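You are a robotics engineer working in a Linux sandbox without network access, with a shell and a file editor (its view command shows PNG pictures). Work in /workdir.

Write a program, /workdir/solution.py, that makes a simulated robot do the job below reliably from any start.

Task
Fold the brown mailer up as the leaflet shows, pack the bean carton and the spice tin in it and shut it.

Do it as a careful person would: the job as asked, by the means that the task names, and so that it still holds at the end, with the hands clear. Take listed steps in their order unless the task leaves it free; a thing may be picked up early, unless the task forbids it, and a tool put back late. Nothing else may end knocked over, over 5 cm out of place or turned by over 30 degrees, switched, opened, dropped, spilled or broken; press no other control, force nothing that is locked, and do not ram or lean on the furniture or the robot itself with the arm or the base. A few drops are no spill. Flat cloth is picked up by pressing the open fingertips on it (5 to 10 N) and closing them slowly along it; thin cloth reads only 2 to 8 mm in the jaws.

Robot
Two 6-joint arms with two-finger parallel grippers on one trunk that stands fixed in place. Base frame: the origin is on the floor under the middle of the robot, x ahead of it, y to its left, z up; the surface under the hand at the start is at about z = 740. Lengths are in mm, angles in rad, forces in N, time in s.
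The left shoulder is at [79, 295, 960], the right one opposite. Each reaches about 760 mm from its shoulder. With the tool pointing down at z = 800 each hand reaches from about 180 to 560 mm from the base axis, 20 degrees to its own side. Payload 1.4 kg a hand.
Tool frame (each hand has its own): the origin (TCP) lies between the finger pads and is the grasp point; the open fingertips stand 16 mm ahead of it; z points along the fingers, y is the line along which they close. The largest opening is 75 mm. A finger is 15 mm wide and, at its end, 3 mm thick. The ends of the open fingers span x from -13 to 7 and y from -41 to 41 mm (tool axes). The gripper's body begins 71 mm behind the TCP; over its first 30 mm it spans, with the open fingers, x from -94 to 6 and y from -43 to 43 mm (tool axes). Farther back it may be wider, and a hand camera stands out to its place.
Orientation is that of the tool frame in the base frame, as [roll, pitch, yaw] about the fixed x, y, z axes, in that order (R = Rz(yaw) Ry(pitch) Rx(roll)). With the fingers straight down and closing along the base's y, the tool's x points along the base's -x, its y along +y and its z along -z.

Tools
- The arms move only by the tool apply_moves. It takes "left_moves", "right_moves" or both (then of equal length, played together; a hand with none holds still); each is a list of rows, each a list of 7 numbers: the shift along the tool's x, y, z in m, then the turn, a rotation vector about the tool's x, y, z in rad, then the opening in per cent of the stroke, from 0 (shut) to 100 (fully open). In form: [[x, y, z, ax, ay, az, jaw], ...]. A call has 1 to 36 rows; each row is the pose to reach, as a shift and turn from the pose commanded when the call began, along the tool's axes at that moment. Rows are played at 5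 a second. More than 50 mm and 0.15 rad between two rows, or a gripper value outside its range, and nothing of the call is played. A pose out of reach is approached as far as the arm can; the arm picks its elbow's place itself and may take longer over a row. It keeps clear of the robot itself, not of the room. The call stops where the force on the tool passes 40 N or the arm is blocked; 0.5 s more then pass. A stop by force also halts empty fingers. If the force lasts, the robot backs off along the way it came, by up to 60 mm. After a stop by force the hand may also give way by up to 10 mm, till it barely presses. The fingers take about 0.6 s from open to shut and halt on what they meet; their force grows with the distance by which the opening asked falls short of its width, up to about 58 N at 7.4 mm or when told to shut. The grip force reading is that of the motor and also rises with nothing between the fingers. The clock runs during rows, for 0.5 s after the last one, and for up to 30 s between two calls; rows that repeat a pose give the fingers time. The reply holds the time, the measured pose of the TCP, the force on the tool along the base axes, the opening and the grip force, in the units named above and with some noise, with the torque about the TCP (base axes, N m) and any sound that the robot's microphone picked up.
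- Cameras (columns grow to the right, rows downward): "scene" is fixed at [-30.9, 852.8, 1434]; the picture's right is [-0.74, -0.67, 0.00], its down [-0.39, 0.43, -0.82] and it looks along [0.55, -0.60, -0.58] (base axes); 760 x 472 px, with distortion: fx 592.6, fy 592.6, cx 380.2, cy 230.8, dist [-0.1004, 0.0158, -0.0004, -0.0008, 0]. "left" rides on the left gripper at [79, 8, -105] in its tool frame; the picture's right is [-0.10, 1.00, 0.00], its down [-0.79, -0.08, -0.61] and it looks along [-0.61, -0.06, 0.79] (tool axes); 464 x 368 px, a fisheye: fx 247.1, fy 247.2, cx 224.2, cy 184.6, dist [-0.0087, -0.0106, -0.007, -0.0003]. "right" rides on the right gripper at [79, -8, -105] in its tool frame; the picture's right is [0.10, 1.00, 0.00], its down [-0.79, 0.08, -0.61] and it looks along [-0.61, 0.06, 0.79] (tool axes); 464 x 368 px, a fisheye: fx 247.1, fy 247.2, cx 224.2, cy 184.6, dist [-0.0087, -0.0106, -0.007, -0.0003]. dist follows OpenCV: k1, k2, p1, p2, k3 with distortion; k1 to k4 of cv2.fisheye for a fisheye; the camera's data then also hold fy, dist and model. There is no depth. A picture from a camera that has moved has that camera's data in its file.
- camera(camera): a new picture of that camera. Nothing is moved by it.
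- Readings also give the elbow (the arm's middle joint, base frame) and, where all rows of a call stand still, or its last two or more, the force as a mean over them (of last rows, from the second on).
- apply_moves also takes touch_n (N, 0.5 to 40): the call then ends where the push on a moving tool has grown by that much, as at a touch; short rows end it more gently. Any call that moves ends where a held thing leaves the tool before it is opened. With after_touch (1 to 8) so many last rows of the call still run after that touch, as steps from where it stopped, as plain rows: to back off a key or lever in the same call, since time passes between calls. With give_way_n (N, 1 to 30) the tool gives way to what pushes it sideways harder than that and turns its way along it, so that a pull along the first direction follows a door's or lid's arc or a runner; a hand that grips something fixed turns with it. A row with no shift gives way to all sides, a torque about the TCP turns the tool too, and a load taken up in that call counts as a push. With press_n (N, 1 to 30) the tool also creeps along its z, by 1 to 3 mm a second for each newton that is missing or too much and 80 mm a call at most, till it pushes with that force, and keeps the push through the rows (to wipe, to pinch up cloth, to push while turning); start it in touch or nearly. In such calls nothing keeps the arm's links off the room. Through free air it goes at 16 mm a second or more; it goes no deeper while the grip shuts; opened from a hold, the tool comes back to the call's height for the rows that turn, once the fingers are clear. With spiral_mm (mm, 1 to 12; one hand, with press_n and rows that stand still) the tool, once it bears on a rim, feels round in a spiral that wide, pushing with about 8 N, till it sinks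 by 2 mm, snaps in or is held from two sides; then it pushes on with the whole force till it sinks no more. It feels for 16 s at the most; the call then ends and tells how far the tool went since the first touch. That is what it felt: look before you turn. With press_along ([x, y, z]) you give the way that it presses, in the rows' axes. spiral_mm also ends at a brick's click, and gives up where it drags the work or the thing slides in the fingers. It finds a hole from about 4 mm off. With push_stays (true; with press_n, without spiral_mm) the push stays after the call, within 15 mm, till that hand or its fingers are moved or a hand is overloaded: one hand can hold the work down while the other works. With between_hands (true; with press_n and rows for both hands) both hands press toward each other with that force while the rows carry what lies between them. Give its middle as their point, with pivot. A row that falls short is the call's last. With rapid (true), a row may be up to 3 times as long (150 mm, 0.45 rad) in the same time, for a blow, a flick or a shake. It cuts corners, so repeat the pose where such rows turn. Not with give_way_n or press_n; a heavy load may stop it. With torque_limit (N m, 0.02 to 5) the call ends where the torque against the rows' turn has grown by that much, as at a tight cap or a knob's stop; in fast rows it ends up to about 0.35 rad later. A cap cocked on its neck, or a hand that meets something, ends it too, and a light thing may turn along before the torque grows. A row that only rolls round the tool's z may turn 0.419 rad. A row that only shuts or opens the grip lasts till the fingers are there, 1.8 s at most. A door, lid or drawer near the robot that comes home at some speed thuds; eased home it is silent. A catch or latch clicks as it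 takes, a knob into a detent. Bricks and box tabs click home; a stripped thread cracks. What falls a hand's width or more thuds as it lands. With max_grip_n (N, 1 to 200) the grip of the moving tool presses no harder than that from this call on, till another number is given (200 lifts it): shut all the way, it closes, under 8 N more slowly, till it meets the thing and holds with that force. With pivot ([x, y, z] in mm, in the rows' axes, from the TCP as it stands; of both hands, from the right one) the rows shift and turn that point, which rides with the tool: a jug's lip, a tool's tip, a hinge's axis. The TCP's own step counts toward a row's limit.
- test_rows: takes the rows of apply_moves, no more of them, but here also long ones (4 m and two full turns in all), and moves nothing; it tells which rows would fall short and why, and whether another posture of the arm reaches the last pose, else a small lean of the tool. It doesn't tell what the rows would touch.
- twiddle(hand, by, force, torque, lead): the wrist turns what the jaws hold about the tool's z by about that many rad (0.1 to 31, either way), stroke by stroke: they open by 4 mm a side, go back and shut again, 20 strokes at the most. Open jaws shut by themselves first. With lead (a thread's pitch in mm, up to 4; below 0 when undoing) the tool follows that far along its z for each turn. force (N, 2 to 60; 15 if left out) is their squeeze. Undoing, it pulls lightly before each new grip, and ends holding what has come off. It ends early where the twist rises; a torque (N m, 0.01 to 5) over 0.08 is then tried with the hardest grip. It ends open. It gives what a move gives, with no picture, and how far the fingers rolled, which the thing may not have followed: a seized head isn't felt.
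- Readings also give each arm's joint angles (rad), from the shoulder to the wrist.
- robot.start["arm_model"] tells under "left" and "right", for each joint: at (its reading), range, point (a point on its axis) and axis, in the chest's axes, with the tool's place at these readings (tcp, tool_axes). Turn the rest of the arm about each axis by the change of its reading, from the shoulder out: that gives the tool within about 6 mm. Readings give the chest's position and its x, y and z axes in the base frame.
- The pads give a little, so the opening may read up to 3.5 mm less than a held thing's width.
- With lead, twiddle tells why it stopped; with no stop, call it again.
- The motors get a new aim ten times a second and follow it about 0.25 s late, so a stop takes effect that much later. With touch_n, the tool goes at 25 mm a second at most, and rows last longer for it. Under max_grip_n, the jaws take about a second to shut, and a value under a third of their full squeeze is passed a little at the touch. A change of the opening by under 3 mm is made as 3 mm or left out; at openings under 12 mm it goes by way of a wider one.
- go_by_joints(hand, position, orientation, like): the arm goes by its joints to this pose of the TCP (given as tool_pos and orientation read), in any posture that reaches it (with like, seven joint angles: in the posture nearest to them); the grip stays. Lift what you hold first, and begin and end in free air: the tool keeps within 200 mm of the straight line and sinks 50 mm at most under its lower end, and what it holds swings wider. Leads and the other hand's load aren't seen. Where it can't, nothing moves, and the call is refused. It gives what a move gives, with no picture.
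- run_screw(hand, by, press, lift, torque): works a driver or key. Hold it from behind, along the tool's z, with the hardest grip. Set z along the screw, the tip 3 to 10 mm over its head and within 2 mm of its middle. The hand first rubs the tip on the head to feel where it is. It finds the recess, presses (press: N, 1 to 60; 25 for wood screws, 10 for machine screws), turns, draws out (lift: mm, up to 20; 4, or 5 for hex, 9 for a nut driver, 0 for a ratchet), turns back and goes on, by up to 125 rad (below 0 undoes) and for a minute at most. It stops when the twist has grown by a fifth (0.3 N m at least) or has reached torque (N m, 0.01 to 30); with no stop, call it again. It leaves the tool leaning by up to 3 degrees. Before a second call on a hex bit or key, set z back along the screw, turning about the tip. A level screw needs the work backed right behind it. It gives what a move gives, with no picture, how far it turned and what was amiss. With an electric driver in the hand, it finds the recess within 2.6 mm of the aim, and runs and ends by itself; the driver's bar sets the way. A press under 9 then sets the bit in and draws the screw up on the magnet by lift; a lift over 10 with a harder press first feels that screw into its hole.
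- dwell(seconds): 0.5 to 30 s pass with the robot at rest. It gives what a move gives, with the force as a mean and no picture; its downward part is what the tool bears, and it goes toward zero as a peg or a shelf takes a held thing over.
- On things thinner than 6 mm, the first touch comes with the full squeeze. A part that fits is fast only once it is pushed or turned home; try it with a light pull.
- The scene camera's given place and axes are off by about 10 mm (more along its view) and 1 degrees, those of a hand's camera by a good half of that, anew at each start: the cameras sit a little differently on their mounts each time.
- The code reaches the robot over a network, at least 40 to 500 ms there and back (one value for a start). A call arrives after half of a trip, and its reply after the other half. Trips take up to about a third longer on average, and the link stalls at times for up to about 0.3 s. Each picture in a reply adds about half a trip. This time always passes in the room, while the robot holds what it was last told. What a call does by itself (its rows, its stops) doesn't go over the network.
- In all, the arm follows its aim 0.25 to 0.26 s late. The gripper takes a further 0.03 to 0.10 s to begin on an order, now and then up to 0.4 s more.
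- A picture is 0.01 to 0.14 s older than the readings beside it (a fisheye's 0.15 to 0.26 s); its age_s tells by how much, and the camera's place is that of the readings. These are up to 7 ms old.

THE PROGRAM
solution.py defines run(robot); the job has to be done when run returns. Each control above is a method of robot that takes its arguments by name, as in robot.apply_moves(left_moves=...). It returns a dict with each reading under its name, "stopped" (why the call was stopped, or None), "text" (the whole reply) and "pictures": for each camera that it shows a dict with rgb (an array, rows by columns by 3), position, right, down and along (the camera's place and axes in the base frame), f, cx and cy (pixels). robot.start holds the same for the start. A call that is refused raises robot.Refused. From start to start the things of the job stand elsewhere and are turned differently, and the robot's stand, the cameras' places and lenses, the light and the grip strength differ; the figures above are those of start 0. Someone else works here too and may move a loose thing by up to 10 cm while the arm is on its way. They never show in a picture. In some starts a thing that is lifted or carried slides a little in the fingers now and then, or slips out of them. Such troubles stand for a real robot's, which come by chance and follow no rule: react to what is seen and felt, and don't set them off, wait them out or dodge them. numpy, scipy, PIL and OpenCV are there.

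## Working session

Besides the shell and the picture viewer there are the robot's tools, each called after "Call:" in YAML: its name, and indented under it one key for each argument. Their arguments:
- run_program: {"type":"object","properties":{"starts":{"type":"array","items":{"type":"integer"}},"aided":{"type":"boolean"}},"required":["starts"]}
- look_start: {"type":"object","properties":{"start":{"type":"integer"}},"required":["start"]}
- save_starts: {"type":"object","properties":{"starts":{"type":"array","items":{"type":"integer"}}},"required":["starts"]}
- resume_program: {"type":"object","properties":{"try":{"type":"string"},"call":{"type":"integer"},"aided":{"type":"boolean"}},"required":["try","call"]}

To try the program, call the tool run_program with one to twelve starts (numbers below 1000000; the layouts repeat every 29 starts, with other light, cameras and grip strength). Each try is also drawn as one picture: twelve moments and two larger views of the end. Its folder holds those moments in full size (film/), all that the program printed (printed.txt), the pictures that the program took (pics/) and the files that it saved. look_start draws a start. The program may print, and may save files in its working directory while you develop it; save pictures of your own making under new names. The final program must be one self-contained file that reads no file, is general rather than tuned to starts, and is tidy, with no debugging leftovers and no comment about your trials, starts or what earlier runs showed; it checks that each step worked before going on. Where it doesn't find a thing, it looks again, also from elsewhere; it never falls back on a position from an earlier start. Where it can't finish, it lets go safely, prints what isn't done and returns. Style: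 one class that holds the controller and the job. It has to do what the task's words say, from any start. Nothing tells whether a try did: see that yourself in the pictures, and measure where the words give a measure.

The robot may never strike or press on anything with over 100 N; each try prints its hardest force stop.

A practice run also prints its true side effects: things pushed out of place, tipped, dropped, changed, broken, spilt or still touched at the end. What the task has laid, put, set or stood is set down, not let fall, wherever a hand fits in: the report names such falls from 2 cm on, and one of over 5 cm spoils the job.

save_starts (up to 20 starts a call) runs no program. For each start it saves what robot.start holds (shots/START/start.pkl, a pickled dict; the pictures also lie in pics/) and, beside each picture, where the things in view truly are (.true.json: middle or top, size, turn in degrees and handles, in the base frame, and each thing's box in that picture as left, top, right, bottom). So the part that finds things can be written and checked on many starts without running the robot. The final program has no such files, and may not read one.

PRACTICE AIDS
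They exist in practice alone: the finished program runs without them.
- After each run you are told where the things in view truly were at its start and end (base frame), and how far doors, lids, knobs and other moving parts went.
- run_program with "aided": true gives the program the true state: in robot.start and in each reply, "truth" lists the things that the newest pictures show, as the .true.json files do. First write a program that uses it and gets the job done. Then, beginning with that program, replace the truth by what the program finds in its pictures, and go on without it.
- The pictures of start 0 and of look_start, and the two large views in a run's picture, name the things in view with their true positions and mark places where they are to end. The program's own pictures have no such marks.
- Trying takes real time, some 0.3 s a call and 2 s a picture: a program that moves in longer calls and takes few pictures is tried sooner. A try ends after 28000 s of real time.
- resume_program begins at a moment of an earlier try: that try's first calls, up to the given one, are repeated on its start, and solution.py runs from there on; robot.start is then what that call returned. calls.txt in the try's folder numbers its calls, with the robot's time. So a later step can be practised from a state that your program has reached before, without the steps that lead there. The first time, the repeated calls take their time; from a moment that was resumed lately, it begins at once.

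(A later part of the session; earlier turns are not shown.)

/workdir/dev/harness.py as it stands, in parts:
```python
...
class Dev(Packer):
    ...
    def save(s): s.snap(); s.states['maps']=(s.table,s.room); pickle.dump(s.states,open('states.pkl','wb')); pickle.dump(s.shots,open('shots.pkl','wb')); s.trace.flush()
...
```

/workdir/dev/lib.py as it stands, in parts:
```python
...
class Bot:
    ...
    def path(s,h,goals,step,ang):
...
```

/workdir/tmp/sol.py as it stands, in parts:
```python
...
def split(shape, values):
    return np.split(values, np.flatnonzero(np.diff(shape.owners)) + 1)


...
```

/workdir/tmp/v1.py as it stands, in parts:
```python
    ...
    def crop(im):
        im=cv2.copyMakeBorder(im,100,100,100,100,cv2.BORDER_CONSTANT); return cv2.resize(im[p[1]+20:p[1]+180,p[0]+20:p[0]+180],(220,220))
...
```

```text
truly, parts that move: brown mailer right front ear turns from 90 (shut) to 0 (open) degrees: -0 at the start, -61.2 to 158.7 on the way, 89.5 at the end; brown mailer left front ear turns from 90 (shut) to 0 (open) degrees: -0 at the start, -61.2 to 148.4 on the way, 89.5 at the end; brown mailer right inner wall turns from 90 (shut) to 0 (open) degrees: 0 at the start, -1.3 to 99.4 on the way, 88.3 at the end; brown mailer right wall top turns from 90 (shut) to 0 (open) degrees: 0 at the start, 0 to 99.8 on the way, 91.1 at the end; brown mailer right outer wall turns from 90 (shut) to 0 (open) degrees: 0 at the start, 0 to 90.4 on the way, 89.6 at the end; brown mailer front wall turns from 90 (shut) to 0 (open) degrees: 0 at the start, 0 to 156.2 on the way, 89.2 at the end; brown mailer left wall top turns from 90 (shut) to 0 (open) degrees: 0 at the start, 0 to 88.9 on the way, 87.4 at the end; brown mailer left outer wall turns from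 90 (shut) to 0 (open) degrees: 0 at the start, 0 to 90.5 on the way, 89.6 at the end
Trouble: the bean carton has slipped from the fingers

start 318: the program ran to its end; ended at 1796 s after 938 calls; force stops 0; side effects: none; picture: runs/178_start318/film.png
truly, at the start (base frame, mm): brown mailer middle [435.0, -87.0, 741.0], turned -105.0 degrees; bean carton middle [489.0, 320.0, 751.0], turned -53.0 degrees; brown mailer inside top [439.0, -88.0, 743.0], turned -105.0 degrees; spice tin middle [554.0, -488.0, 749.0], turned 128.0 degrees; brown mailer right front ear middle [310.0, -184.0, 741.0], turned to -0.0 degrees (shut 90.0, open 0.0); brown mailer right outer wall middle [398.0, -219.0, 741.0], turned to 0.0 degrees (shut 90.0, open 0.0); brown mailer right wall top middle [388.0, -255.0, 741.0], turned to 0.0 degrees (shut 90.0, open 0.0); brown mailer right inner wall middle [378.0, -291.0, 741.0], turned to 0.0 degrees (shut 90.0, open 0.0); brown mailer front wall middle [343.0, -61.0, 741.0], turned to 0.0 degrees (shut 90.0, open 0.0); brown mailer right back ear middle [491.0, -235.0, 741.0], turned to 0.0 degrees (shut 90.0, open 0.0); brown mailer back wall middle [527.0, -112.0, 741.0], turned to -0.0 degrees (shut 90.0, open 0.0); brown mailer right lid wing middle [587.0, -250.0, 741.0], turned to 0.0 degrees (shut 90.0, open 0.0); brown mailer left front ear middle [378.0, 61.0, 741.0], turned to -0.0 degrees (shut 90.0, open 0.0); brown mailer left outer wall middle [471.0, 46.0, 741.0], turned to 0.0 degrees (shut 90.0, open 0.0); brown mailer lid middle [617.0, -137.0, 741.0], turned to -0.0 degrees (shut 90.0, open 0.0); brown mailer left back ear middle [559.0, 11.0, 741.0], turned to 0.0 degrees (shut 90.0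, open 0.0)
truly, at the end (base frame, mm): brown mailer right wall top middle [439.0, -104.0, 809.0], turned to 90.8 degrees (shut 90.0, open 0.0); brown mailer left wall top middle [429.0, 97.0, 810.0], turned to 88.1 degrees (shut 90.0, open 0.0); brown mailer left outer wall middle [429.0, 100.0, 776.0], turned to 89.6 degrees (shut 90.0, open 0.0); brown mailer right outer wall middle [439.0, -107.0, 776.0], turned to 89.6 degrees (shut 90.0, open 0.0); brown mailer right lid wing middle [439.0, -96.0, 782.0], turned to 89.1 degrees (shut 90.0, open 0.0); brown mailer left inner wall middle [429.0, 93.0, 776.0], turned to 91.3 degrees (shut 90.0, open 0.0); brown mailer right inner wall middle [439.0, -100.0, 776.0], turned to 88.6 degrees (shut 90.0, open 0.0); brown mailer left lid wing middle [430.0, 89.0, 782.0], turned to 89.1 degrees (shut 90.0, open 0.0); brown mailer front wall middle [372.0, -7.0, 775.0], turned to 89.2 degrees (shut 90.0, open 0.0); brown mailer lid middle [434.0, -4.0, 807.0], turned to 91.1 degrees (shut 90.0, open 0.0)
truly, parts that move: brown mailer right front ear turns from 90 (shut) to 0 (open) degrees: -0 at the start, -61.1 to 150.2 on the way, 89.5 at the end; brown mailer right outer wall turns from 90 (shut) to 0 (open) degrees: 0 at the start, 0 to 90.4 on the way, 89.6 at the end; brown mailer right wall top turns from 90 (shut) to 0 (open) degrees: 0 at the start, 0 to 99.4 on the way, 90.8 at the end; brown mailer right inner wall turns from 90 (shut) to 0 (open) degrees: 0 at the start, -1.1 to 99.7 on the way, 88.6 at the end; brown mailer front wall turns from 90 (shut) to 0 (open) degrees: 0 at the start, 0 to 156.2 on the way, 89.2 at the end; brown mailer right back ear turns from 90 (shut) to 0 (open) degrees: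 0 at the start, -25.6 to 164.4 on the way, 89.6 at the end; brown mailer back wall turns from 90 (shut) to 0 (open) degrees: -0 at the start, -0.1 to 147.7 on the way, 91.1 at the end; brown mailer right lid wing turns from 90 (shut) to 0 (open) degrees: 0 at the start, 0 to 163 on the way, 89.1 at the end

start 319: the program ran to its end; ended at 1641 s after 924 calls; force stops 0; side effects: none; picture: runs/178_start319/film.png
truly, at the start (base frame, mm): brown mailer middle [392.0, 30.0, 741.0], turned -156.0 degrees; bean carton middle [407.0, 427.0, 751.0], turned 111.0 degrees; brown mailer inside top [394.0, 26.0, 743.0], turned -156.0 degrees; spice tin middle [314.0, -304.0, 749.0], turned -46.0 degrees; brown mailer right back ear middle [314.0, -108.0, 741.0], turned to 0.0 degrees (shut 90.0, open 0.0); brown mailer right outer wall middle [267.0, -26.0, 741.0], turned to 0.0 degrees (shut 90.0, open 0.0); brown mailer right wall top middle [232.0, -41.0, 741.0], turned to 0.0 degrees (shut 90.0, open 0.0); brown mailer right lid wing middle [362.0, -192.0, 741.0], turned to 0.0 degrees (shut 90.0, open 0.0); brown mailer back wall middle [431.0, -58.0, 741.0], turned to -0.0 degrees (shut 90.0, open 0.0); brown mailer right inner wall middle [199.0, -56.0, 741.0], turned to 0.0 degrees (shut 90.0, open 0.0); brown mailer lid middle [469.0, -144.0, 741.0], turned to -0.0 degrees (shut 90.0, open 0.0); brown mailer right front ear middle [238.0, 64.0, 741.0], turned to -0.0 degrees (shut 90.0, open 0.0); brown mailer front wall middle [354.0, 117.0, 741.0], turned to 0.0 degrees (shut 90.0, open 0.0); brown mailer tuck flap middle [506.0, -226.0, 741.0], turned to -0.0 degrees (shut 90.0, open 0.0); brown mailer left back ear middle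 [547.0, -5.0, 741.0], turned to 0.0 degrees (shut 90.0, open 0.0); brown mailer left front ear middle [471.0, 167.0, 741.0], turned to -0.0 degrees (shut 90.0, open 0.0)
truly, at the end (base frame, mm): brown mailer right wall top middle [430.0, -109.0, 810.0], turned to 89.5 degrees (shut 90.0, open 0.0); brown mailer left wall top middle [426.0, 92.0, 810.0], turned to 87.7 degrees (shut 90.0, open 0.0); brown mailer right outer wall middle [430.0, -112.0, 776.0], turned to 89.6 degrees (shut 90.0, open 0.0); brown mailer right inner wall middle [430.0, -105.0, 776.0], turned to 89.9 degrees (shut 90.0, open 0.0); brown mailer right lid wing middle [430.0, -101.0, 782.0], turned to 89.1 degrees (shut 90.0, open 0.0); brown mailer left outer wall middle [426.0, 95.0, 776.0], turned to 89.6 degrees (shut 90.0, open 0.0); brown mailer left inner wall middle [426.0, 88.0, 776.0], turned to 91.7 degrees (shut 90.0, open 0.0); brown mailer left lid wing middle [427.0, 84.0, 782.0], turned to 89.5 degrees (shut 90.0, open 0.0); brown mailer front wall middle [366.0, -9.0, 775.0], turned to 89.2 degrees (shut 90.0, open 0.0); brown mailer lid middle [428.0, -8.0, 807.0], turned to 91.1 degrees (shut 90.0, open 0.0); leaflet middle [658.0, 454.0, 873.0], turned -90.0 degrees
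truly, parts that move: brown mailer right back ear turns from 90 (shut) to 0 (open) degrees: 0 at the start, -26.3 to 165.6 on the way, 89.6 at the end; brown mailer right outer wall turns from 90 (shut) to 0 (open) degrees: 0 at the start, 0 to 90.4 on the way, 89.6 at the end; brown mailer right wall top turns from 90 (shut) to 0 (open) degrees: 0 at the start, -0.2 to 99.8 on the way, 89.5 at the end; brown mailer right lid wing turns from 90 (shut) to 0 (open) degrees: 0 at the start, 0 to 161.3 on the way, 89.1 at the end; brown mailer back wall turns from 90 (shut) to 0 (open) degrees: -0 at the start, -0 to 148.1 on the way, 91.1 at the end; brown mailer right inner wall turns from 90 (shut) to 0 (open) degrees: 0 at the start, -1.5 to 109.5 on the way, 89.9 at the end; brown mailer lid turns from 90 (shut) to 0 (open) degrees: -0 at the start, -33.5 to 91.1 on the way, 91.1 at the end; brown mailer right front ear turns from 90 (shut) to 0 (open) degrees: -0 at the start, -63.3 to 147.3 on the way, 89.5 at the end

start 320: the program ran to its end; ended at 1891 s after 935 calls; force stops 1, the hardest at 44 N; side effects: none; picture: runs/178_start320/film.png
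truly, at the start (base frame, mm): brown mailer middle [500.0, -110.0, 741.0], turned 6.0 degrees; bean carton middle [385.0, 253.0, 751.0], turned -91.0 degrees; brown mailer inside top [500.0, -106.0, 743.0], turned 6.0 degrees; spice tin middle [363.0, -505.0, 749.0], turned -159.0 degrees; brown mailer left lid wing middle [363.0, 66.0, 741.0], turned to 0.0 degrees (shut 90.0, open 0.0); brown mailer left back ear middle [363.0, -30.0, 741.0], turned to 0.0 degrees (shut 90.0, open 0.0); brown mailer left inner wall middle [290.0, -133.0, 741.0], turned to 0.0 degrees (shut 90.0, open 0.0); brown mailer left wall top middle [326.0, -129.0, 741.0], turned to 0.0 degrees (shut 90.0, open 0.0); brown mailer left outer wall middle [363.0, -125.0, 741.0], turned to 0.0 degrees (shut 90.0, open 0.0); brown mailer lid middle [480.0, 78.0, 741.0], turned to -0.0 degrees (shut 90.0, open 0.0); brown mailer back wall middle [490.0, -15.0, 741.0], turned to -0.0 degrees (shut 90.0, open 0.0); brown mailer tuck flap middle [471.0, 168.0, 741.0], turned to -0.0 degrees (shut 90.0, open 0.0); brown mailer left front ear middle [383.0, -217.0, 741.0], turned to -0.0 degrees (shut 90.0, open 0.0); brown mailer right lid wing middle [597.0, 91.0, 741.0], turned to 0.0 degrees (shut 90.0, open 0.0); brown mailer front wall middle [510.0, -205.0, 741.0], turned to 0.0 degrees (shut 90.0, open 0.0); brown mailer right back ear middle [617.0, -3.0, 741.0], turned to 0.0 degrees (shut 90.0, open 0.0)
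truly, at the end (base frame, mm): brown mailer right wall top middle [440.0, -103.0, 809.0], turned to 90.7 degrees (shut 90.0, open 0.0); brown mailer left wall top middle [432.0, 97.0, 810.0], turned to 88.3 degrees (shut 90.0, open 0.0); brown mailer right outer wall middle [440.0, -107.0, 776.0], turned to 89.6 degrees (shut 90.0, open 0.0); brown mailer right lid wing middle [440.0, -95.0, 782.0], turned to 89.1 degrees (shut 90.0, open 0.0); brown mailer right inner wall middle [440.0, -99.0, 776.0], turned to 88.7 degrees (shut 90.0, open 0.0); brown mailer left outer wall middle [432.0, 100.0, 776.0], turned to 89.6 degrees (shut 90.0, open 0.0); brown mailer left inner wall middle [432.0, 93.0, 776.0], turned to 91.1 degrees (shut 90.0, open 0.0); brown mailer left lid wing middle [433.0, 89.0, 782.0], turned to 89.1 degrees (shut 90.0, open 0.0); brown mailer front wall middle [374.0, -5.0, 775.0], turned to 89.2 degrees (shut 90.0, open 0.0); brown mailer lid middle [436.0, -3.0, 807.0], turned to 91.1 degrees (shut 90.0, open 0.0); leaflet middle [704.0, 260.0, 873.0], turned -75.0 degrees
truly, parts that move: brown mailer left lid wing turns from 90 (shut) to 0 (open) degrees: 0 at the start, 0 to 172 on the way, 89.1 at the end; brown mailer left back ear turns from 90 (shut) to 0 (open) degrees: 0 at the start, -28.2 to 165.6 on the way, 89.5 at the end; brown mailer left inner wall turns from 90 (shut) to 0 (open) degrees: 0 at the start, 0 to 111 on the way, 91.1 at the end; brown mailer left wall top turns from 90 (shut) to 0 (open) degrees: 0 at the start, 0 to 96.3 on the way, 88.3 at the end; brown mailer left outer wall turns from 90 (shut) to 0 (open) degrees: 0 at the start, 0 to 90.4 on the way, 89.6 at the end; brown mailer lid turns from 90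 (shut) to 0 (open) degrees: -0 at the start, -31.2 to 91.1 on the way, 91.1 at the end; brown mailer back wall turns from 90 (shut) to 0 (open) degrees: -0 at the start, -0 to 148.8 on the way, 91.1 at the end; brown mailer tuck flap turns from 90 (shut) to 0 (open) degrees: -0 at the start, -1.3 to 127.6 on the way, 88.5 at the end
Trouble: stopped in row 2 (left hand): the force on the tool passed its limit at 44 N (the readings are from after the stop); the commanded pose is now the measured one

start 321: the program ran to its end; ended at 1679 s after 958 calls; force stops 0; side effects: none; picture: runs/178_start321/film.png
truly, at the start (base frame, mm): brown mailer middle [457.0, -102.0, 741.0], turned -133.0 degrees; bean carton middle [328.0, 281.0, 751.0], turned -33.0 degrees; brown mailer inside top [460.0, -105.0, 743.0], turned -133.0 degrees; spice tin middle [373.0, -355.0, 749.0], turned 41.0 degrees; brown mailer front wall middle [387.0, -37.0, 741.0], turned to 0.0 degrees (shut 90.0, open 0.0); brown mailer left front ear middle [475.0, 56.0, 741.0], turned to -0.0 degrees (shut 90.0, open 0.0); brown mailer right front ear middle [301.0, -131.0, 741.0], turned to -0.0 degrees (shut 90.0, open 0.0); brown mailer left outer wall middle [551.0, -1.0, 741.0], turned to 0.0 degrees (shut 90.0, open 0.0); brown mailer left wall top middle [576.0, 26.0, 741.0], turned to 0.0 degrees (shut 90.0, open 0.0); brown mailer left inner wall middle [601.0, 53.0, 741.0], turned to 0.0 degrees (shut 90.0, open 0.0); brown mailer right outer wall middle [364.0, -203.0, 741.0], turned to 0.0 degrees (shut 90.0, open 0.0); brown mailer right inner wall middle [313.0, -257.0, 741.0], turned to 0.0 degrees (shut 90.0, open 0.0); brown mailer right wall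 top middle [338.0, -230.0, 741.0], turned to 0.0 degrees (shut 90.0, open 0.0); brown mailer back wall middle [527.0, -167.0, 741.0], turned to -0.0 degrees (shut 90.0, open 0.0); brown mailer left back ear middle [613.0, -72.0, 741.0], turned to 0.0 degrees (shut 90.0, open 0.0); brown mailer right back ear middle [440.0, -259.0, 741.0], turned to 0.0 degrees (shut 90.0, open 0.0)
truly, at the end (base frame, mm): brown mailer right wall top middle [426.0, -106.0, 810.0], turned to 88.9 degrees (shut 90.0, open 0.0); brown mailer left wall top middle [417.0, 95.0, 810.0], turned to 87.6 degrees (shut 90.0, open 0.0); brown mailer right outer wall middle [426.0, -109.0, 776.0], turned to 89.6 degrees (shut 90.0, open 0.0); brown mailer right inner wall middle [425.0, -102.0, 776.0], turned to 90.5 degrees (shut 90.0, open 0.0); brown mailer right lid wing middle [426.0, -98.0, 782.0], turned to 89.1 degrees (shut 90.0, open 0.0); brown mailer left outer wall middle [416.0, 98.0, 776.0], turned to 89.6 degrees (shut 90.0, open 0.0); brown mailer left inner wall middle [417.0, 91.0, 776.0], turned to 91.8 degrees (shut 90.0, open 0.0); brown mailer left lid wing middle [418.0, 87.0, 782.0], turned to 89.2 degrees (shut 90.0, open 0.0); brown mailer front wall middle [359.0, -8.0, 775.0], turned to 89.2 degrees (shut 90.0, open 0.0); brown mailer lid middle [421.0, -6.0, 807.0], turned to 91.1 degrees (shut 90.0, open 0.0)
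truly, parts that move: brown mailer front wall turns from 90 (shut) to 0 (open) degrees: 0 at the start, 0 to 156.5 on the way, 89.2 at the end; brown mailer left front ear turns from 90 (shut) to 0 (open) degrees: -0 at the start, -62.4 to 153.7 on the way, 89.5 at the end; brown mailer right front ear turns from 90 (shut) to 0 (open) degrees: -0 at the start, -62.4 to 147.5 on the way, 89.5 at the end; brown mailer left outer wall turns from 90 (shut) to 0 (open) degrees: 0 at the start, 0 to 90.5 on the way, 89.6 at the end; brown mailer left wall top turns from 90 (shut) to 0 (open) degrees: 0 at the start, 0 to 89.6 on the way, 87.6 at the end; brown mailer left inner wall turns from 90 (shut) to 0 (open) degrees: 0 at the start, -1.1 to 112.4 on the way, 91.8 at the end; brown mailer right outer wall turns from 90 (shut) to 0 (open) degrees: 0 at the start, 0 to 90.4 on the way, 89.6 at the end; brown mailer right inner wall turns from 90 (shut) to 0 (open) degrees: 0 at the start, -1.5 to 109.3 on the way, 90.5 at the end

start 322: the program ran to its end; ended at 2177 s after 1124 calls; force stops 0; side effects: none; picture: runs/178_start322/film.png
truly, at the start (base frame, mm): brown mailer middle [452.0, -4.0, 741.0], turned -64.0 degrees; bean carton middle [418.0, 373.0, 751.0], turned 166.0 degrees; brown mailer inside top [455.0, -2.0, 743.0], turned -64.0 degrees; spice tin middle [515.0, -398.0, 749.0], turned -27.0 degrees; brown mailer left front ear middle [311.0, 70.0, 741.0], turned to -0.0 degrees (shut 90.0, open 0.0); brown mailer front wall middle [366.0, -46.0, 741.0], turned to 0.0 degrees (shut 90.0, open 0.0); brown mailer right front ear middle [423.0, -160.0, 741.0], turned to -0.0 degrees (shut 90.0, open 0.0); brown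 mailer left wall top middle [376.0, 153.0, 741.0], turned to 0.0 degrees (shut 90.0, open 0.0); brown mailer left inner wall middle [360.0, 186.0, 741.0], turned to 0.0 degrees (shut 90.0, open 0.0); brown mailer left outer wall middle [392.0, 120.0, 741.0], turned to 0.0 degrees (shut 90.0, open 0.0); brown mailer right outer wall middle [512.0, -128.0, 741.0], turned to 0.0 degrees (shut 90.0, open 0.0); brown mailer right wall top middle [528.0, -161.0, 741.0], turned to 0.0 degrees (shut 90.0, open 0.0); brown mailer left back ear middle [481.0, 152.0, 741.0], turned to 0.0 degrees (shut 90.0, open 0.0); brown mailer right inner wall middle [544.0, -195.0, 741.0], turned to 0.0 degrees (shut 90.0, open 0.0); brown mailer back wall middle [538.0, 38.0, 741.0], turned to -0.0 degrees (shut 90.0, open 0.0); brown mailer right back ear middle [592.0, -78.0, 741.0], turned to 0.0 degrees (shut 90.0, open 0.0)
truly, at the end (base frame, mm): brown mailer right wall top middle [434.0, -105.0, 809.0], turned to 90.5 degrees (shut 90.0, open 0.0); brown mailer left wall top middle [424.0, 95.0, 810.0], turned to 87.6 degrees (shut 90.0, open 0.0); brown mailer right outer wall middle [434.0, -108.0, 776.0], turned to 89.6 degrees (shut 90.0, open 0.0); brown mailer left outer wall middle [424.0, 99.0, 776.0], turned to 89.6 degrees (shut 90.0, open 0.0); brown mailer right lid wing middle [434.0, -97.0, 782.0], turned to 89.1 degrees (shut 90.0, open 0.0); brown mailer right inner wall middle [434.0, -101.0, 776.0], turned to 88.9 degrees (shut 90.0, open 0.0); brown mailer left inner wall middle [424.0, 92.0, 776.0], turned to 91.8 degrees (shut 90.0, open 0.0); brown mailer left lid wing middle [425.0, 88.0, 782.0], turned to 89.2 degrees (shut 90.0, open 0.0); brown mailer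 front wall middle [367.0, -8.0, 775.0], turned to 89.2 degrees (shut 90.0, open 0.0); brown mailer lid middle [429.0, -5.0, 807.0], turned to 91.1 degrees (shut 90.0, open 0.0)
truly, parts that move: brown mailer left front ear turns from 90 (shut) to 0 (open) degrees: -0 at the start, -63 to 148.3 on the way, 89.5 at the end; brown mailer front wall turns from 90 (shut) to 0 (open) degrees: 0 at the start, 0 to 156.7 on the way, 89.2 at the end; brown mailer right front ear turns from 90 (shut) to 0 (open) degrees: -0 at the start, -63 to 147.3 on the way, 89.5 at the end; brown mailer left wall top turns from 90 (shut) to 0 (open) degrees: 0 at the start, 0 to 89.5 on the way, 87.6 at the end; brown mailer left inner wall turns from 90 (shut) to 0 (open) degrees: 0 at the start, -0.9 to 111.8 on the way, 91.8 at the end; brown mailer left outer wall turns from 90 (shut) to 0 (open) degrees: 0 at the start, -0.7 to 90.5 on the way, 89.6 at the end; brown mailer right outer wall turns from 90 (shut) to 0 (open) degrees: 0 at the start, 0 to 90.4 on the way, 89.6 at the end; brown mailer right wall top turns from 90 (shut) to 0 (open) degrees: 0 at the start, 0 to 99.8 on the way, 90.5 at the end
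Trouble: the bean carton has slipped from the fingers
Trouble: the bean carton has slipped from the fingers

start 323: the program ran to its end; ended at 1609 s after 886 calls; force stops 0; side effects: none; picture: runs/178_start323/film.png
truly, at the start (base frame, mm): brown mailer middle [310.0, -58.0, 741.0], turned -135.0 degrees; bean carton middle [241.0, 250.0, 751.0], turned -81.0 degrees; brown mailer inside top [312.0, -61.0, 743.0], turned -135.0 degrees; spice tin middle [321.0, -505.0, 749.0], turned 67.0 degrees; brown mailer right back ear middle [285.0, -215.0, 741.0], turned to 0.0 degrees (shut 90.0, open 0.0); brown mailer right lid wing middle [360.0, -276.0, 741.0], turned to 0.0 degrees (shut 90.0, open 0.0); brown mailer front wall middle [242.0, 10.0, 741.0], turned to 0.0 degrees (shut 90.0, open 0.0); brown mailer left front ear middle [334.0, 99.0, 741.0], turned to -0.0 degrees (shut 90.0, open 0.0); brown mailer back wall middle [377.0, -126.0, 741.0], turned to -0.0 degrees (shut 90.0, open 0.0); brown mailer lid middle [443.0, -192.0, 741.0], turned to -0.0 degrees (shut 90.0, open 0.0); brown mailer right outer wall middle [212.0, -155.0, 741.0], turned to 0.0 degrees (shut 90.0, open 0.0); brown mailer right wall top middle [185.0, -181.0, 741.0], turned to 0.0 degrees (shut 90.0, open 0.0); brown mailer left outer wall middle [407.0, 39.0, 741.0], turned to 0.0 degrees (shut 90.0, open 0.0); brown mailer right inner wall middle [159.0, -207.0, 741.0], turned to 0.0 degrees (shut 90.0, open 0.0); brown mailer left wall top middle [434.0, 65.0, 741.0], turned to 0.0 degrees (shut 90.0, open 0.0); brown mailer right front ear middle [153.0, -81.0, 741.0], turned to -0.0 degrees (shut 90.0, open 0.0)
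truly, at the end (base frame, mm): brown mailer right wall top middle [428.0, -106.0, 810.0], turned to 90.3 degrees (shut 90.0, open 0.0); brown mailer left wall top middle [417.0, 94.0, 810.0], turned to 89.3 degrees (shut 90.0, open 0.0); brown mailer right outer wall middle [428.0, -109.0, 776.0], turned to 89.6 degrees (shut 90.0, open 0.0); brown mailer right lid wing middle [428.0, -98.0, 782.0], turned to 89.1 degrees (shut 90.0, open 0.0); brown mailer left outer wall middle [417.0, 97.0, 776.0], turned to 89.6 degrees (shut 90.0, open 0.0); brown mailer right inner wall middle [428.0, -102.0, 776.0], turned to 89.1 degrees (shut 90.0, open 0.0); leaflet middle [602.0, 270.0, 873.0], turned -74.0 degrees; brown mailer left inner wall middle [417.0, 90.0, 776.0], turned to 90.1 degrees (shut 90.0, open 0.0); brown mailer left lid wing middle [418.0, 86.0, 782.0], turned to 89.9 degrees (shut 90.0, open 0.0); brown mailer front wall middle [361.0, -10.0, 775.0], turned to 89.2 degrees (shut 90.0, open 0.0); brown mailer lid middle [423.0, -6.0, 807.0], turned to 91.1 degrees (shut 90.0, open 0.0)
truly, parts that move: brown mailer right back ear turns from 90 (shut) to 0 (open) degrees: 0 at the start, -26.9 to 160.4 on the way, 89.6 at the end; brown mailer right lid wing turns from 90 (shut) to 0 (open) degrees: 0 at the start, 0 to 162.7 on the way, 89.1 at the end; brown mailer front wall turns from 90 (shut) to 0 (open) degrees: 0 at the start, 0 to 156.6 on the way, 89.2 at the end; brown mailer left front ear turns from 90 (shut) to 0 (open) degrees: -0 at the start, -62.6 to 151.6 on the way, 89.5 at the end; brown mailer back wall turns from 90 (shut) to 0 (open) degrees: -0 at the start, -0 to 148.6 on the way, 91.1 at the end; brown mailer lid turns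 from 90 (shut) to 0 (open) degrees: -0 at the start, -35.1 to 91.1 on the way, 91.1 at the end; brown mailer right outer wall turns from 90 (shut) to 0 (open) degrees: 0 at the start, 0 to 90.4 on the way, 89.6 at the end; brown mailer right wall top turns from 90 (shut) to 0 (open) degrees: 0 at the start, 0 to 99.8 on the way, 90.3 at the end
```

```bash
cd /workdir; cat src/60_close.py; ls runs/178_start313/pics | grep png | sort -n | tail -44 | tr '\n' ' '
```

```text
    # ---- Packing

    def holding(self, place, grip):
        """The way of the open hand round an item at the place, with its lower fingertip on the table."""
        height = abs(grip[2, 1]) * STROKE / 2
        return Way(place[:3, :3] @ grip, place[:3, 3] + height * UP, np.zeros(3), STROKE)

    def handles(self, item, place, *grips):
        """Whether the hand can take the item from the place with one of the grips."""
        return any(all(self.reaches(item.hand, shifted(self.holding(place, grip), height * UP))
                       for height in (0, 70)) for grip in grips)

    def choose_grip(self, item, tilts):
        """Tool axes in the item's frame with which the hand can take it across its width, or None."""
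        grips = (rz(flip) @ rx(lean) @ aim(0, tilt)
                 for lean, tilt, flip in product((0, 8, -8), tilts, (0, 180)))
        return next((grip for grip in grips if self.handles(item, self.places[item], grip)), None)

    def find(self, item, doubted=()):
        """Look for the item if its place is not known; as glare may hide it, each view also counts alone."""
        area = self.area & (covered(doubted, [footprint(item)]) == 0)
        for hand in (item.hand, HANDS[item.hand == 'left']):
            if self.places[item] is None:
                views = self.search(hand, item)
                places = (self.locate(item, some, area) for some in (views[:3], views[3:], *zip(views)))
                self.places[item] = next((place for place in places if place is not None), None)
        if self.places[item] is None:
            raise Snag(f'the {item.name} is not to be seen')

    def search(self, hand, item):
        """Views of the hand's side of the table; if the item has fallen on edge, it is laid flat first."""
        views = self.look_around(hand, SEARCH)
        for _ in range(2):
            standing = find_on_edge(item, views, self.free_top(5) > 20)
            if standing is None:
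                break
            self.tip_over(hand, *standing)
            views = self.look_around(hand, SEARCH)
        return views

    def free_top(self, margin):
        """How far each cell of the plan is from the table's edges, and beyond the margin from the box."""
        around = grown(covered([self.box], [PANELS['floor'][3]]), margin)
        return np.minimum(depth_in(around == 0) - depth_in(around), self.table + 10)

    def tip_over(self, hand, place, height):
        """Push an item that stands on edge over toward free room; the fingertips rise as its face does."""
        def room(frame):
            return least(self.free_top(5), apply(frame, [(0, -45, 0), (0, height + 20, 0)]))

        frame = max(place, nudged(place, 0, 0, 180), key=room)
        track = np.linspace((0, -40, height - 23), (0, height / 2, height), 6)
        ways = self.leaning(hand, apply(frame, track))
        if ways:
            self.jump(hand, shifted(ways[0], 60 * UP))
            self.play({hand: ways}, step=6, hold=2)
            self.let_up(hand, 60)

    def draw_near(self, item):
        """Drag an item that is too far off for a grip nearer; tells whether the fingers get to it."""
        hand, top = item.hand, self.places[item][:3, 3] + item.size[2] * UP
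        track = np.linspace(top, top + 70 * unit((self.arms[hand].points[0] - top) * (1, 1, 0)), 3)
        ways = self.leaning(hand, track) if least(self.room, track) > 20 else None
        if ways:
            self.jump(hand, shifted(ways[0], 50 * UP))
            self.land(hand, ways[0])
            self.play({hand: [way._replace(force=-5 * UP) for way in ways]}, step=10)
            self.let_up(hand, 70)
        return bool(ways)

    def holds(self, item):
        return abs(self.read_gap(item.hand) - item.size[1]) < 7

    def pick(self, item, tilts):
        """Take the item with the fingers at one of the tilts; gives the grip."""
        hand, doubted = item.hand, []
        for _ in range(8):
            searched = self.places[item] is None
            self.find(item, doubted)
            place, grip = self.places[item], self.choose_grip(item, tilts)
            if grip is None:
                doubted += [] if self.draw_near(item) else [place]
                self.places[item] = None
                continue
            above = shifted(self.holding(place, grip), 60 * UP)
            self.jump(hand, above)
            self.play({hand: [above]}, hold=2, max_grip_n=200)
            seen = self.locate(item, [self.view(hand)], grown(covered([place], [footprint(item)]), 120))
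            if seen is None:
                if searched and self.grasp(item, self.holding(place, grip)):
                    return grip
                doubted += [place] if searched else []
                self.places[item] = None
                continue
            seen = self.places[item] = nudged(seen, 0, 0, 180 * (seen[:3, 0] @ place[:3, 0] < 0))
            near = norm(seen[:3, 3] - place[:3, 3]) < 15 and abs(wrap(yaw_of(seen) - yaw_of(place))) < 8
            if near and self.grasp(item, self.holding(seen, grip)):
                return grip
        raise Snag(f'the {item.name} cannot be picked up')

    def grasp(self, item, goal):
        """Come down round the item, making up for what the joints trail by, and lift it a little.

        If the item is not held then, a fingertip may have landed on it, so that height is not kept.
        """
        hand, way, shift = item.hand, goal, self.arms[item.hand].shift
        for height in (42, 33):
            self.play({hand: [shifted(way, height * UP)]}, hold=1)
            way = shifted(way, .8 * (goal.tip - apply(self.tool_pose(hand), TIP)) * (1, 1, 0))
        self.play({hand: [shifted(way, (item.size[2] - 8) * UP)]}, step=6, hold=1)
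        if self.read_force(hand)[2] < 9:
            self.land(hand, way)
            self.play({hand: [shifted(way, 3 * UP)]})
            self.play({hand: [shifted(way, 3 * UP)._replace(gap=0)]}, hold=4, max_grip_n=item.squeeze)
            self.play({hand: [shifted(way, 25 * UP)._replace(gap=0)]}, step=8)
            if self.holds(item):
                return True
            self.play({hand: [shifted(way, 6 * UP)._replace(gap=0), shifted(way, 6 * UP)]}, hold=2)
        self.arms[hand].shift = shift
        self.play({hand: [shifted(way, 60 * UP)]}, max_grip_n=200)
        return False

    def make_sure(self, item):
        if not self.holds(item):
            self.places[item] = None
            raise Snag(f'the {item.name} has slipped from the fingers')

    def set_down(self, item, spot, grip):
        way = self.holding(spot, grip)
        self.play({item.hand: [shifted(way, 25 * UP)._replace(gap=0)]})
        self.make_sure(item)
        self.play({item.hand: [shifted(way, 4 * UP)._replace(gap=0)]}, step=6, hold=1)
        self.play({item.hand: [shifted(way, 4 * UP)]}, hold=3, max_grip_n=200)
        self.play({item.hand: [shifted(way, 70 * UP)]})
        self.places[item] = spot

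    def overhang(self, item):
        """How far the held item's middle lies ahead of the fingertips, as the hand's camera sees it."""
        view, grip = self.view(item.hand), aim(0, item.tilt)
        held = inv(pose(grip, 3 * UP - grip @ TIP) @ self.arms[item.hand].mount)
        change, agreed = fit_edges([(likeness(view, item.colour), block(item))],
                                   lambda change: [(view.lens, [held @ twist(change)])],
                                   vec(10, 1, 3, .08, .1, .02), (40, 24, 12, 6, 4))
        return change[0] if agreed > .25 else 0

    def stow(self, item):
        """Set the item that its hand holds down on the mailer's floor."""
        self.assign(item.hand)
        x, y, yaw = item.berth
        axes = rz(yaw) @ rx(item.lean) @ aim(0, item.tilt)
        tipped = 1 + item.size[1] / 2 * cos_sin(abs(item.lean))[1]
        self.jump(item.hand, self.way(axes, (np.sign(x) * 200, -30, 130)), 60)
        self.make_sure(item)
        x, y, _ = vec(x, y, 0) - rz(yaw)[:, 0] * self.overhang(item)
        tips = [vec(.8 * x, -36, 125), vec(.85 * x, -12, 90), vec(.95 * x, y - 10, 40)]
        above = [self.way(axes, tip) for tip in tips]
        self.work(*above, step=15)
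        for tip in np.linspace(tips[-1], (x, y, 10 + tipped), 6):
            self.work(self.way(axes, tip), hold=1)
            self.make_sure(item)
            if self.read_force(item.hand)[2] > 11:
                break
        self.work(self.way(axes, tip - tipped * UP), step=4, hold=1)
        if self.holds(item) and self.tip(item.hand)[2] < 35:
            self.packed.add(item)
        self.let_go(item.size[1] + 8)
        self.work(*above[::-1], step=15)

    # ---- Shutting

    def outside(self, flap, angle, gap, push=1, off=3.5):
        """A way with the front finger's tip at the outer face of a wing or of the tuck."""
        upright = max(0, cos_sin(angle)[0])
        lean = flap.lean * push * upright
        frame = panel_frames({**self.folds, 'lid': self.folds['lid'] + lean, flap.name: angle})[flap.name]
        lid = rx(90 + max(3, self.folds['lid']) + 9 * upright)
        inset = np.interp(angle, [24, 60, 100, 130], [0, 1, 1, .4]) * flap.inset
        spot = vec(*flap.spot, -off) - (0, inset, 0)
        return self.way(lid @ in_plane(np.interp(angle, [60, 130], flap.slants)),
                        apply(frame, spot) - lid[:, 2] * gap / 2,
                        flap.push * push * (frame[:3, 2] - .7 * (flap is WING) * upright * frame[:3, 0]), gap)

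    def pinching(self, flap, angle):
        """A way with one fingertip on the flap, and the other one behind the lid."""
        frames = panel_frames({**self.folds, flap.name: angle})
        x, y, height = apply(inv(frames['lid']) @ frames[flap.name], (*flap.spot, 0))
        return self.way(frames['lid'][:3, :3] @ in_plane(flap.slants[1]),
                        apply(frames['lid'], (x, y, height / 2)), gap=height + 3)

    def fold_flap(self, flap, target):
        """Sweep a flap of the lid in with one finger, then pinch it toward the lid with both."""
        def sweeping(angle, push, off=3.5):
            return self.outside(flap, angle, np.interp(angle, [30, 80], [0, 62]), push, off)

        rest = max(0, self.folds[('wing', self.mirror[0]) if flap is WING else flap.name])
        clear = sweeping(min(rest, 60), 0, 25 - min(rest, 60) / 5)
        self.jump(self.worker, shifted(clear, -50 * clear.axes[:, 2]))
        self.work(clear, step=15)
        angles = np.r_[min(rest, 96):121:12]
        for pair in np.array_split(angles, (len(angles) + 1) // 2):
            self.work(*[sweeping(a, ramp(a, rest, 18 + 3 * rest)) for a in pair], step=10, hold=1)
        for angle in np.linspace(min(130, target), target, 3):
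            self.work(self.pinching(flap, angle), step=5, hold=2)

    def leave_flap(self, flap):
        clear = self.outside(flap, 60, 62, 0, 12)
        self.work(self.outside(flap, 125, 56, .5), hold=2, max_grip_n=200)
        self.work(self.outside(flap, 95, 62, 0), clear, step=12)
        self.work(shifted(clear, -70 * clear.axes[:, 2]))

    def on_wing(self, lid, x=74, y=203, slant=74):
        """A way with the helping hand astride the lid, or the flat wing at its own side."""
        frame = panel_frames({**self.folds, 'lid': lid})['lid']
        axes = frame[:3, :3] if x < 100 else rx(90 + max(3, lid))
        return self.way(axes @ in_plane(-slant) @ rz(180), apply(frame, (-x, y, 0)), gap=50)

    def to_lid(self):
        return [self.on_wing(self.folds['lid'], *spot) for spot in ((180, 260, 50), (140, 230, 55), ())]

    def clamp_lid(self):
        ways = self.to_lid()
        self.jump(self.helper, ways[0])
        self.help(*ways, hold=1)
        self.help(ways[-1]._replace(gap=0), hold=3, max_grip_n=50)
        if not 1 < self.read_gap(self.helper) < 8:
            raise Snag('the fingers have missed the lid')
        self.pinned = .1

    def unclamp_lid(self):
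        ways, self.pinned = self.to_lid(), None
        self.help(ways[-1]._replace(gap=0))
        self.help(ways[-1], hold=2, max_grip_n=200)
        self.help(*ways[::-1])

    def bend_lid(self, target, rest=6):
        """Bend the clamped lid forward, bearing down through it so that the box stays."""
        def bearing(lid):
            force = rx(90 + lid) @ vec(0, -9, np.interp(lid, [rest, target], [0, 3]))
            return self.on_wing(lid)._replace(gap=0, force=self.box[:3, :3] @ force)

        self.help(*map(bearing, np.linspace(self.folds['lid'], target, 8)), step=8, hold=2)
        self.help(*map(bearing, np.linspace(target, rest, 6)), step=8)
        self.folds['lid'] = rest

    def spreading(self, angle, back=0, push=0):
        """A way with the inner finger at the inner face of the wing's free edge."""
        frames = panel_frames({**self.folds, WING.name: angle})
        axes = aim(120, 68)
        edge = apply(frames[WING.name], (149, 188, 1.5))
        outward = unit(axes[:, 1] * axes[0, 1])
        return self.way(axes, edge + (20 - back) * axes[:, 2] + 25 * outward, push * outward, 50)

    def spread_wings(self, target):
        """Bend both wings outward at once, so that they come to rest square."""
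        def both(*poses):
            ways = {}
            for hand, side in zip(HANDS, (-1, 1)):
                self.assign(hand, side)
                ways[hand] = [self.spreading(*p) for p in poses]
            return ways

        for hand, ways in both((45, 60)).items():
            self.jump(hand, ways[0])
        self.play(both((45, 60), (112, 38), (112, 0)), hold=1)
        for angle in (100, 94, target):
            self.play(both((angle, 0, .5)), step=6, hold=2)
        self.play(both((100, 0), (100, 38), (45, 60)), step=12)
        self.folds.update({('wing', side): 92 for side in SIDES})

    def cornering(self, lid, tuck, ease=0):
        """A way with one fingertip on the tuck, and the other one the ease off the lid's back."""
        frames = panel_frames({**self.folds, 'back': 90, 'lid': lid, 'tuck': tuck})
        axes = rx(90 + max(0, lid - 38)) @ in_plane(42)
        front = apply(frames['tuck'], (20, 294, -2.5))
        gap = (apply(inv(frames['lid']), front)[2] + 1.5) / (axes[:, 1] @ frames['lid'][:3, 2])
        gap = min(STROKE, gap + ease)
        return self.way(axes, front - axes[:, 1] * gap / 2, gap=gap)

    def on_lid(self, lid, push=2):
        """A way with the helping hand's shut fingertips on the lid, near its front edge."""
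        frame = panel_frames({**self.folds, 'back': 90, 'lid': lid})['lid']
        axes = rx(90) @ in_plane(-50) @ rz(180)
        return self.way(axes, apply(frame, (-35, 226, -3)), push * frame[:3, 2], 0)

    def touch_lid(self, lid):
        self.jump(self.helper, self.on_lid(lid - 18, 0))
        self.help(self.on_lid(lid - 9, 0), self.on_lid(lid, 0), step=8, hold=1)

    def lead_tuck(self):
        """Bend the tuck in between two fingertips, by eye, and lower the lid till the tuck is in the box."""
        rest, ease = (self.folds['lid'], self.folds['tuck']), -3
        first = self.cornering(*rest, 25)
        self.jump(self.worker, shifted(first, -30 * first.axes[:, 2]))
        self.work(first, step=15)
        for angles, slack in zip(np.linspace(rest, (40, TUCKED), 5)[1:], (19, 12, 4, ease)):
            self.work(self.cornering(*angles, slack), step=8, hold=1)
        self.folds.update(lid=40, tuck=TUCKED)
        self.jump(self.helper, self.vantage(self.helper, apply(self.box, (-30, -25, 125)), vec(30, 300, 100)))
        for lid, gain in ((46, .65), (52, .4), (57, .3)):
            self.folds = fit_mailer([self.view(self.helper)], self.box, self.folds, ['lid', 'tuck'])[1]
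            ease = np.clip(ease + gain * (self.folds['tuck'] - TUCKED), -18, 3)
            self.work(self.cornering(lid, TUCKED, ease), step=5, hold=1)
        for lid in (62, 67):
            self.work(self.cornering(lid, TUCKED, ease), step=5, hold=1)
        self.folds.update(lid=65, tuck=TUCKED)
        self.touch_lid(66)
        self.play({self.helper: [self.on_lid(74)], self.worker: [self.cornering(69, 100)]}, step=4, hold=2)
        clear = self.cornering(66, 90)
        self.work(clear, shifted(clear, -70 * clear.axes[:, 2]), step=12)

    def press_lid(self):
        """Press the lid home, unless the tuck meets something, and hold it till its crease has set."""
        for angle, push in ((77, 2), (82, 2), (86, 3), (90, 4)):
            self.help(self.on_lid(angle, push), step=6, hold=1)
            if self.read_force(self.helper)[2] > 20:
                break
        else:
            self.call('dwell', seconds=20)
            self.help(self.on_lid(92, 5), self.on_lid(92, 7), step=3, hold=3)
            self.help(self.on_lid(85, 0), step=4, hold=2)
        self.help(self.on_lid(55, 0), hold=5)
793_right.png 797_right.png 802_left.png 817_left.png 833_left.png 837_left.png 842_right.png 846_right.png 859_left.png 863_left.png 869_right.png 873_right.png 931_left.png 935_left.png 940_right.png 944_right.png 985_left.png 989_left.png 994_right.png 998_right.png 1011_left.png 1015_left.png 1020_right.png 1024_right.png 1066_left.png 1070_left.png 1075_right.png 1079_right.png 1091_left.png 1095_left.png 1100_right.png 1104_right.png 1147_left.png 1151_left.png 1156_right.png 1160_right.png 1203_left.png 1207_left.png 1212_right.png 1216_right.png 1228_left.png 1233_left.png 1238_right.png 1242_right.png 
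```

View /workdir/runs/178_start313/film.png

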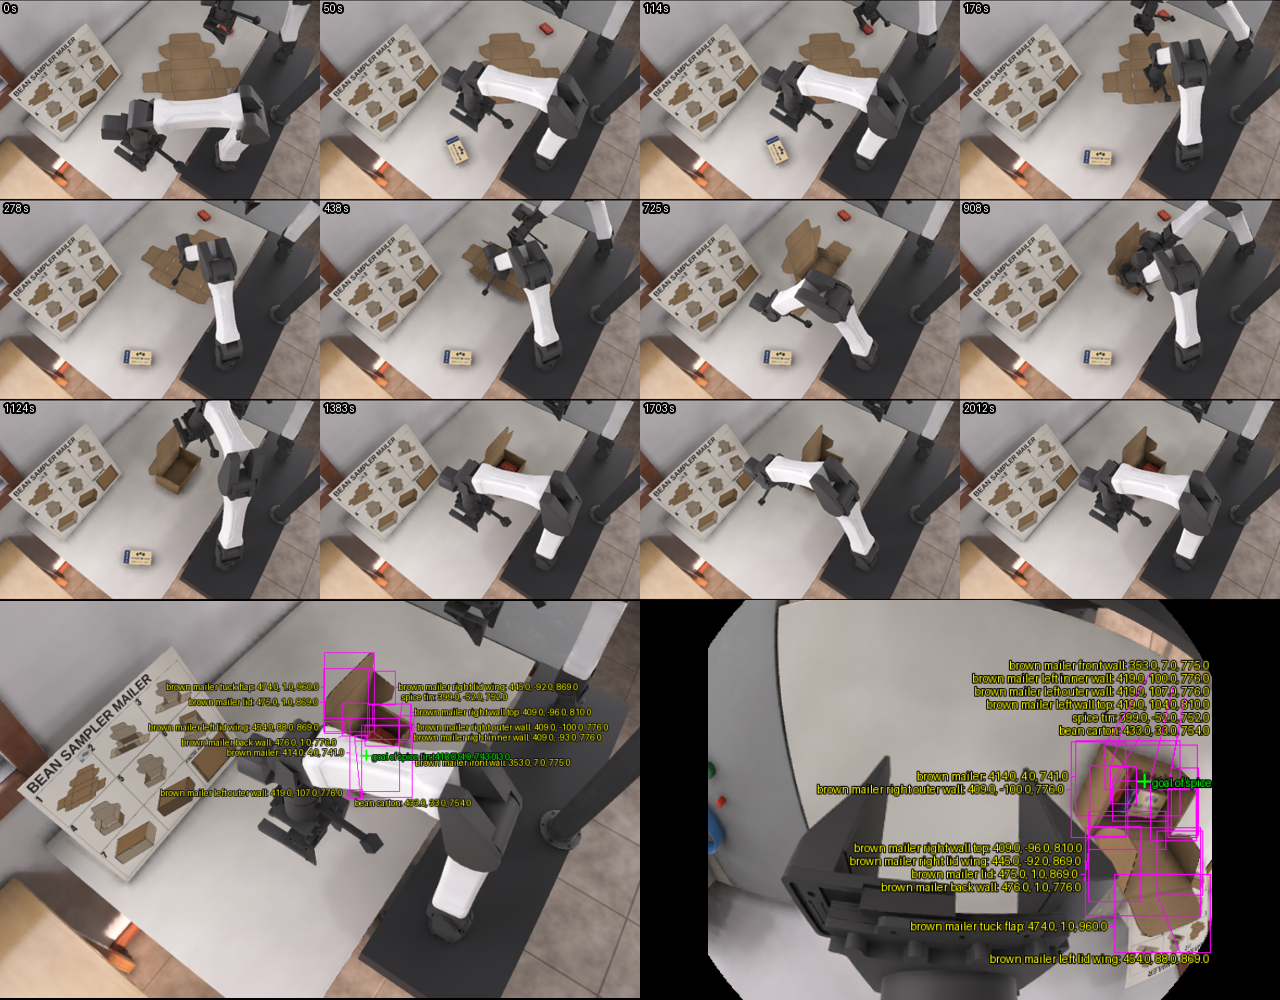

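```bash
cd /workdir; python3 - <<'E'
import glob,os
from PIL import Image, ImageDraw
fs=sorted(glob.glob('runs/178_start313/pics/*.png'),key=lambda f:int(os.path.basename(f).split('_')[0]))
fs=fs[-36:]
w,h=320,215
im=Image.new('RGB',(4*w,9*h//1))
for i,f in enumerate(fs):
    p=Image.open(f).convert('RGB').crop((60,0,404,231)).rotate(180).resize((w,h),Image.LANCZOS); ImageDraw.Draw(p).text((3,3),os.path.basename(f),fill='yellow'); im.paste(p,((i%4)*w,(i//4)*h))
im.crop((0,0,4*w,5*h)).save('tmp/m.png')
E
grep -n "WING\b\|TUCK\b\|CLAMP\|^Flap" src/00_head.py src/10_model.py; grep -n "def inspect" -A32 src/40_look.py; sed -n '815,830p' runs/178_start313/calls.txt
```

```text
src/10_model.py:115:Flap = namedtuple('Flap', 'name spot inset slants push lean')
src/10_model.py:116:WING = Flap(('wing', 1), (134, 181), 0, (55, 72), 4, 9)
src/10_model.py:117:TUCK = Flap('tuck', (30, 294), 10, (45, 45), 6.5, 6)
src/10_model.py:118:CLAMP = WING._replace(spot=(114, 194), slants=(72, 72))
122:    def inspect(self, hinges, aside):
123-        """See where the mailer is, how these hinges stand and what lies in it."""
124-        for _ in range(2):
125-            expected, views = self.box, self.view_mailer(aside)
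126-            box, folds, agreed = fit_mailer(views, self.box, self.folds, hinges)
127-            if agreed < .35:
128-                box, folds, agreed = fit_mailer(views, self.box, self.folds, HINGES)
129-            if agreed < .25:
130-                raise Snag('the mailer is not to be made out')
131-            self.box, self.folds = box, folds
132-            if self.off(expected) < 60:
133-                break
134-        for side in filter(self.rolled, SIDES):
135-            self.folds.update(dict.fromkeys([*side_wall(side), *ears(side), *WALLS.values()], 89.7))
136-        for (item, colour, size), view in product(SIGNS, views):
137-            if self.places[item] is None and self.rolled(1) and shown_inside(colour, view, self.box) > size:
138-                self.packed.add(item)
139-
140-    def height(self, name):
141-        """How high the far edge of a panel stands above the table."""
142-        outline = solid(PANELS[name][3])
143-        far = outline[norm(np.cross(outline - PANELS[name][1], PANELS[name][2]), axis=1).argmax()]
144-        return apply(panel_frames(self.folds)[name], far)[2] - 1.5
815 1401.7 s apply_moves
816 1406.6 s apply_moves
817 1408.0 s apply_moves
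818 1409.8 s apply_moves
819 1411.7 s apply_moves
820 1413.1 s apply_moves
821 1414.3 s apply_moves
822 1415.6 s apply_moves
823 1416.7 s apply_moves
824 1418.3 s apply_moves
825 1419.7 s apply_moves
826 1421.1 s apply_moves
827 1422.5 s apply_moves
828 1424.2 s apply_moves
829 1425.0 s apply_moves
830 1426.6 s apply_moves
```

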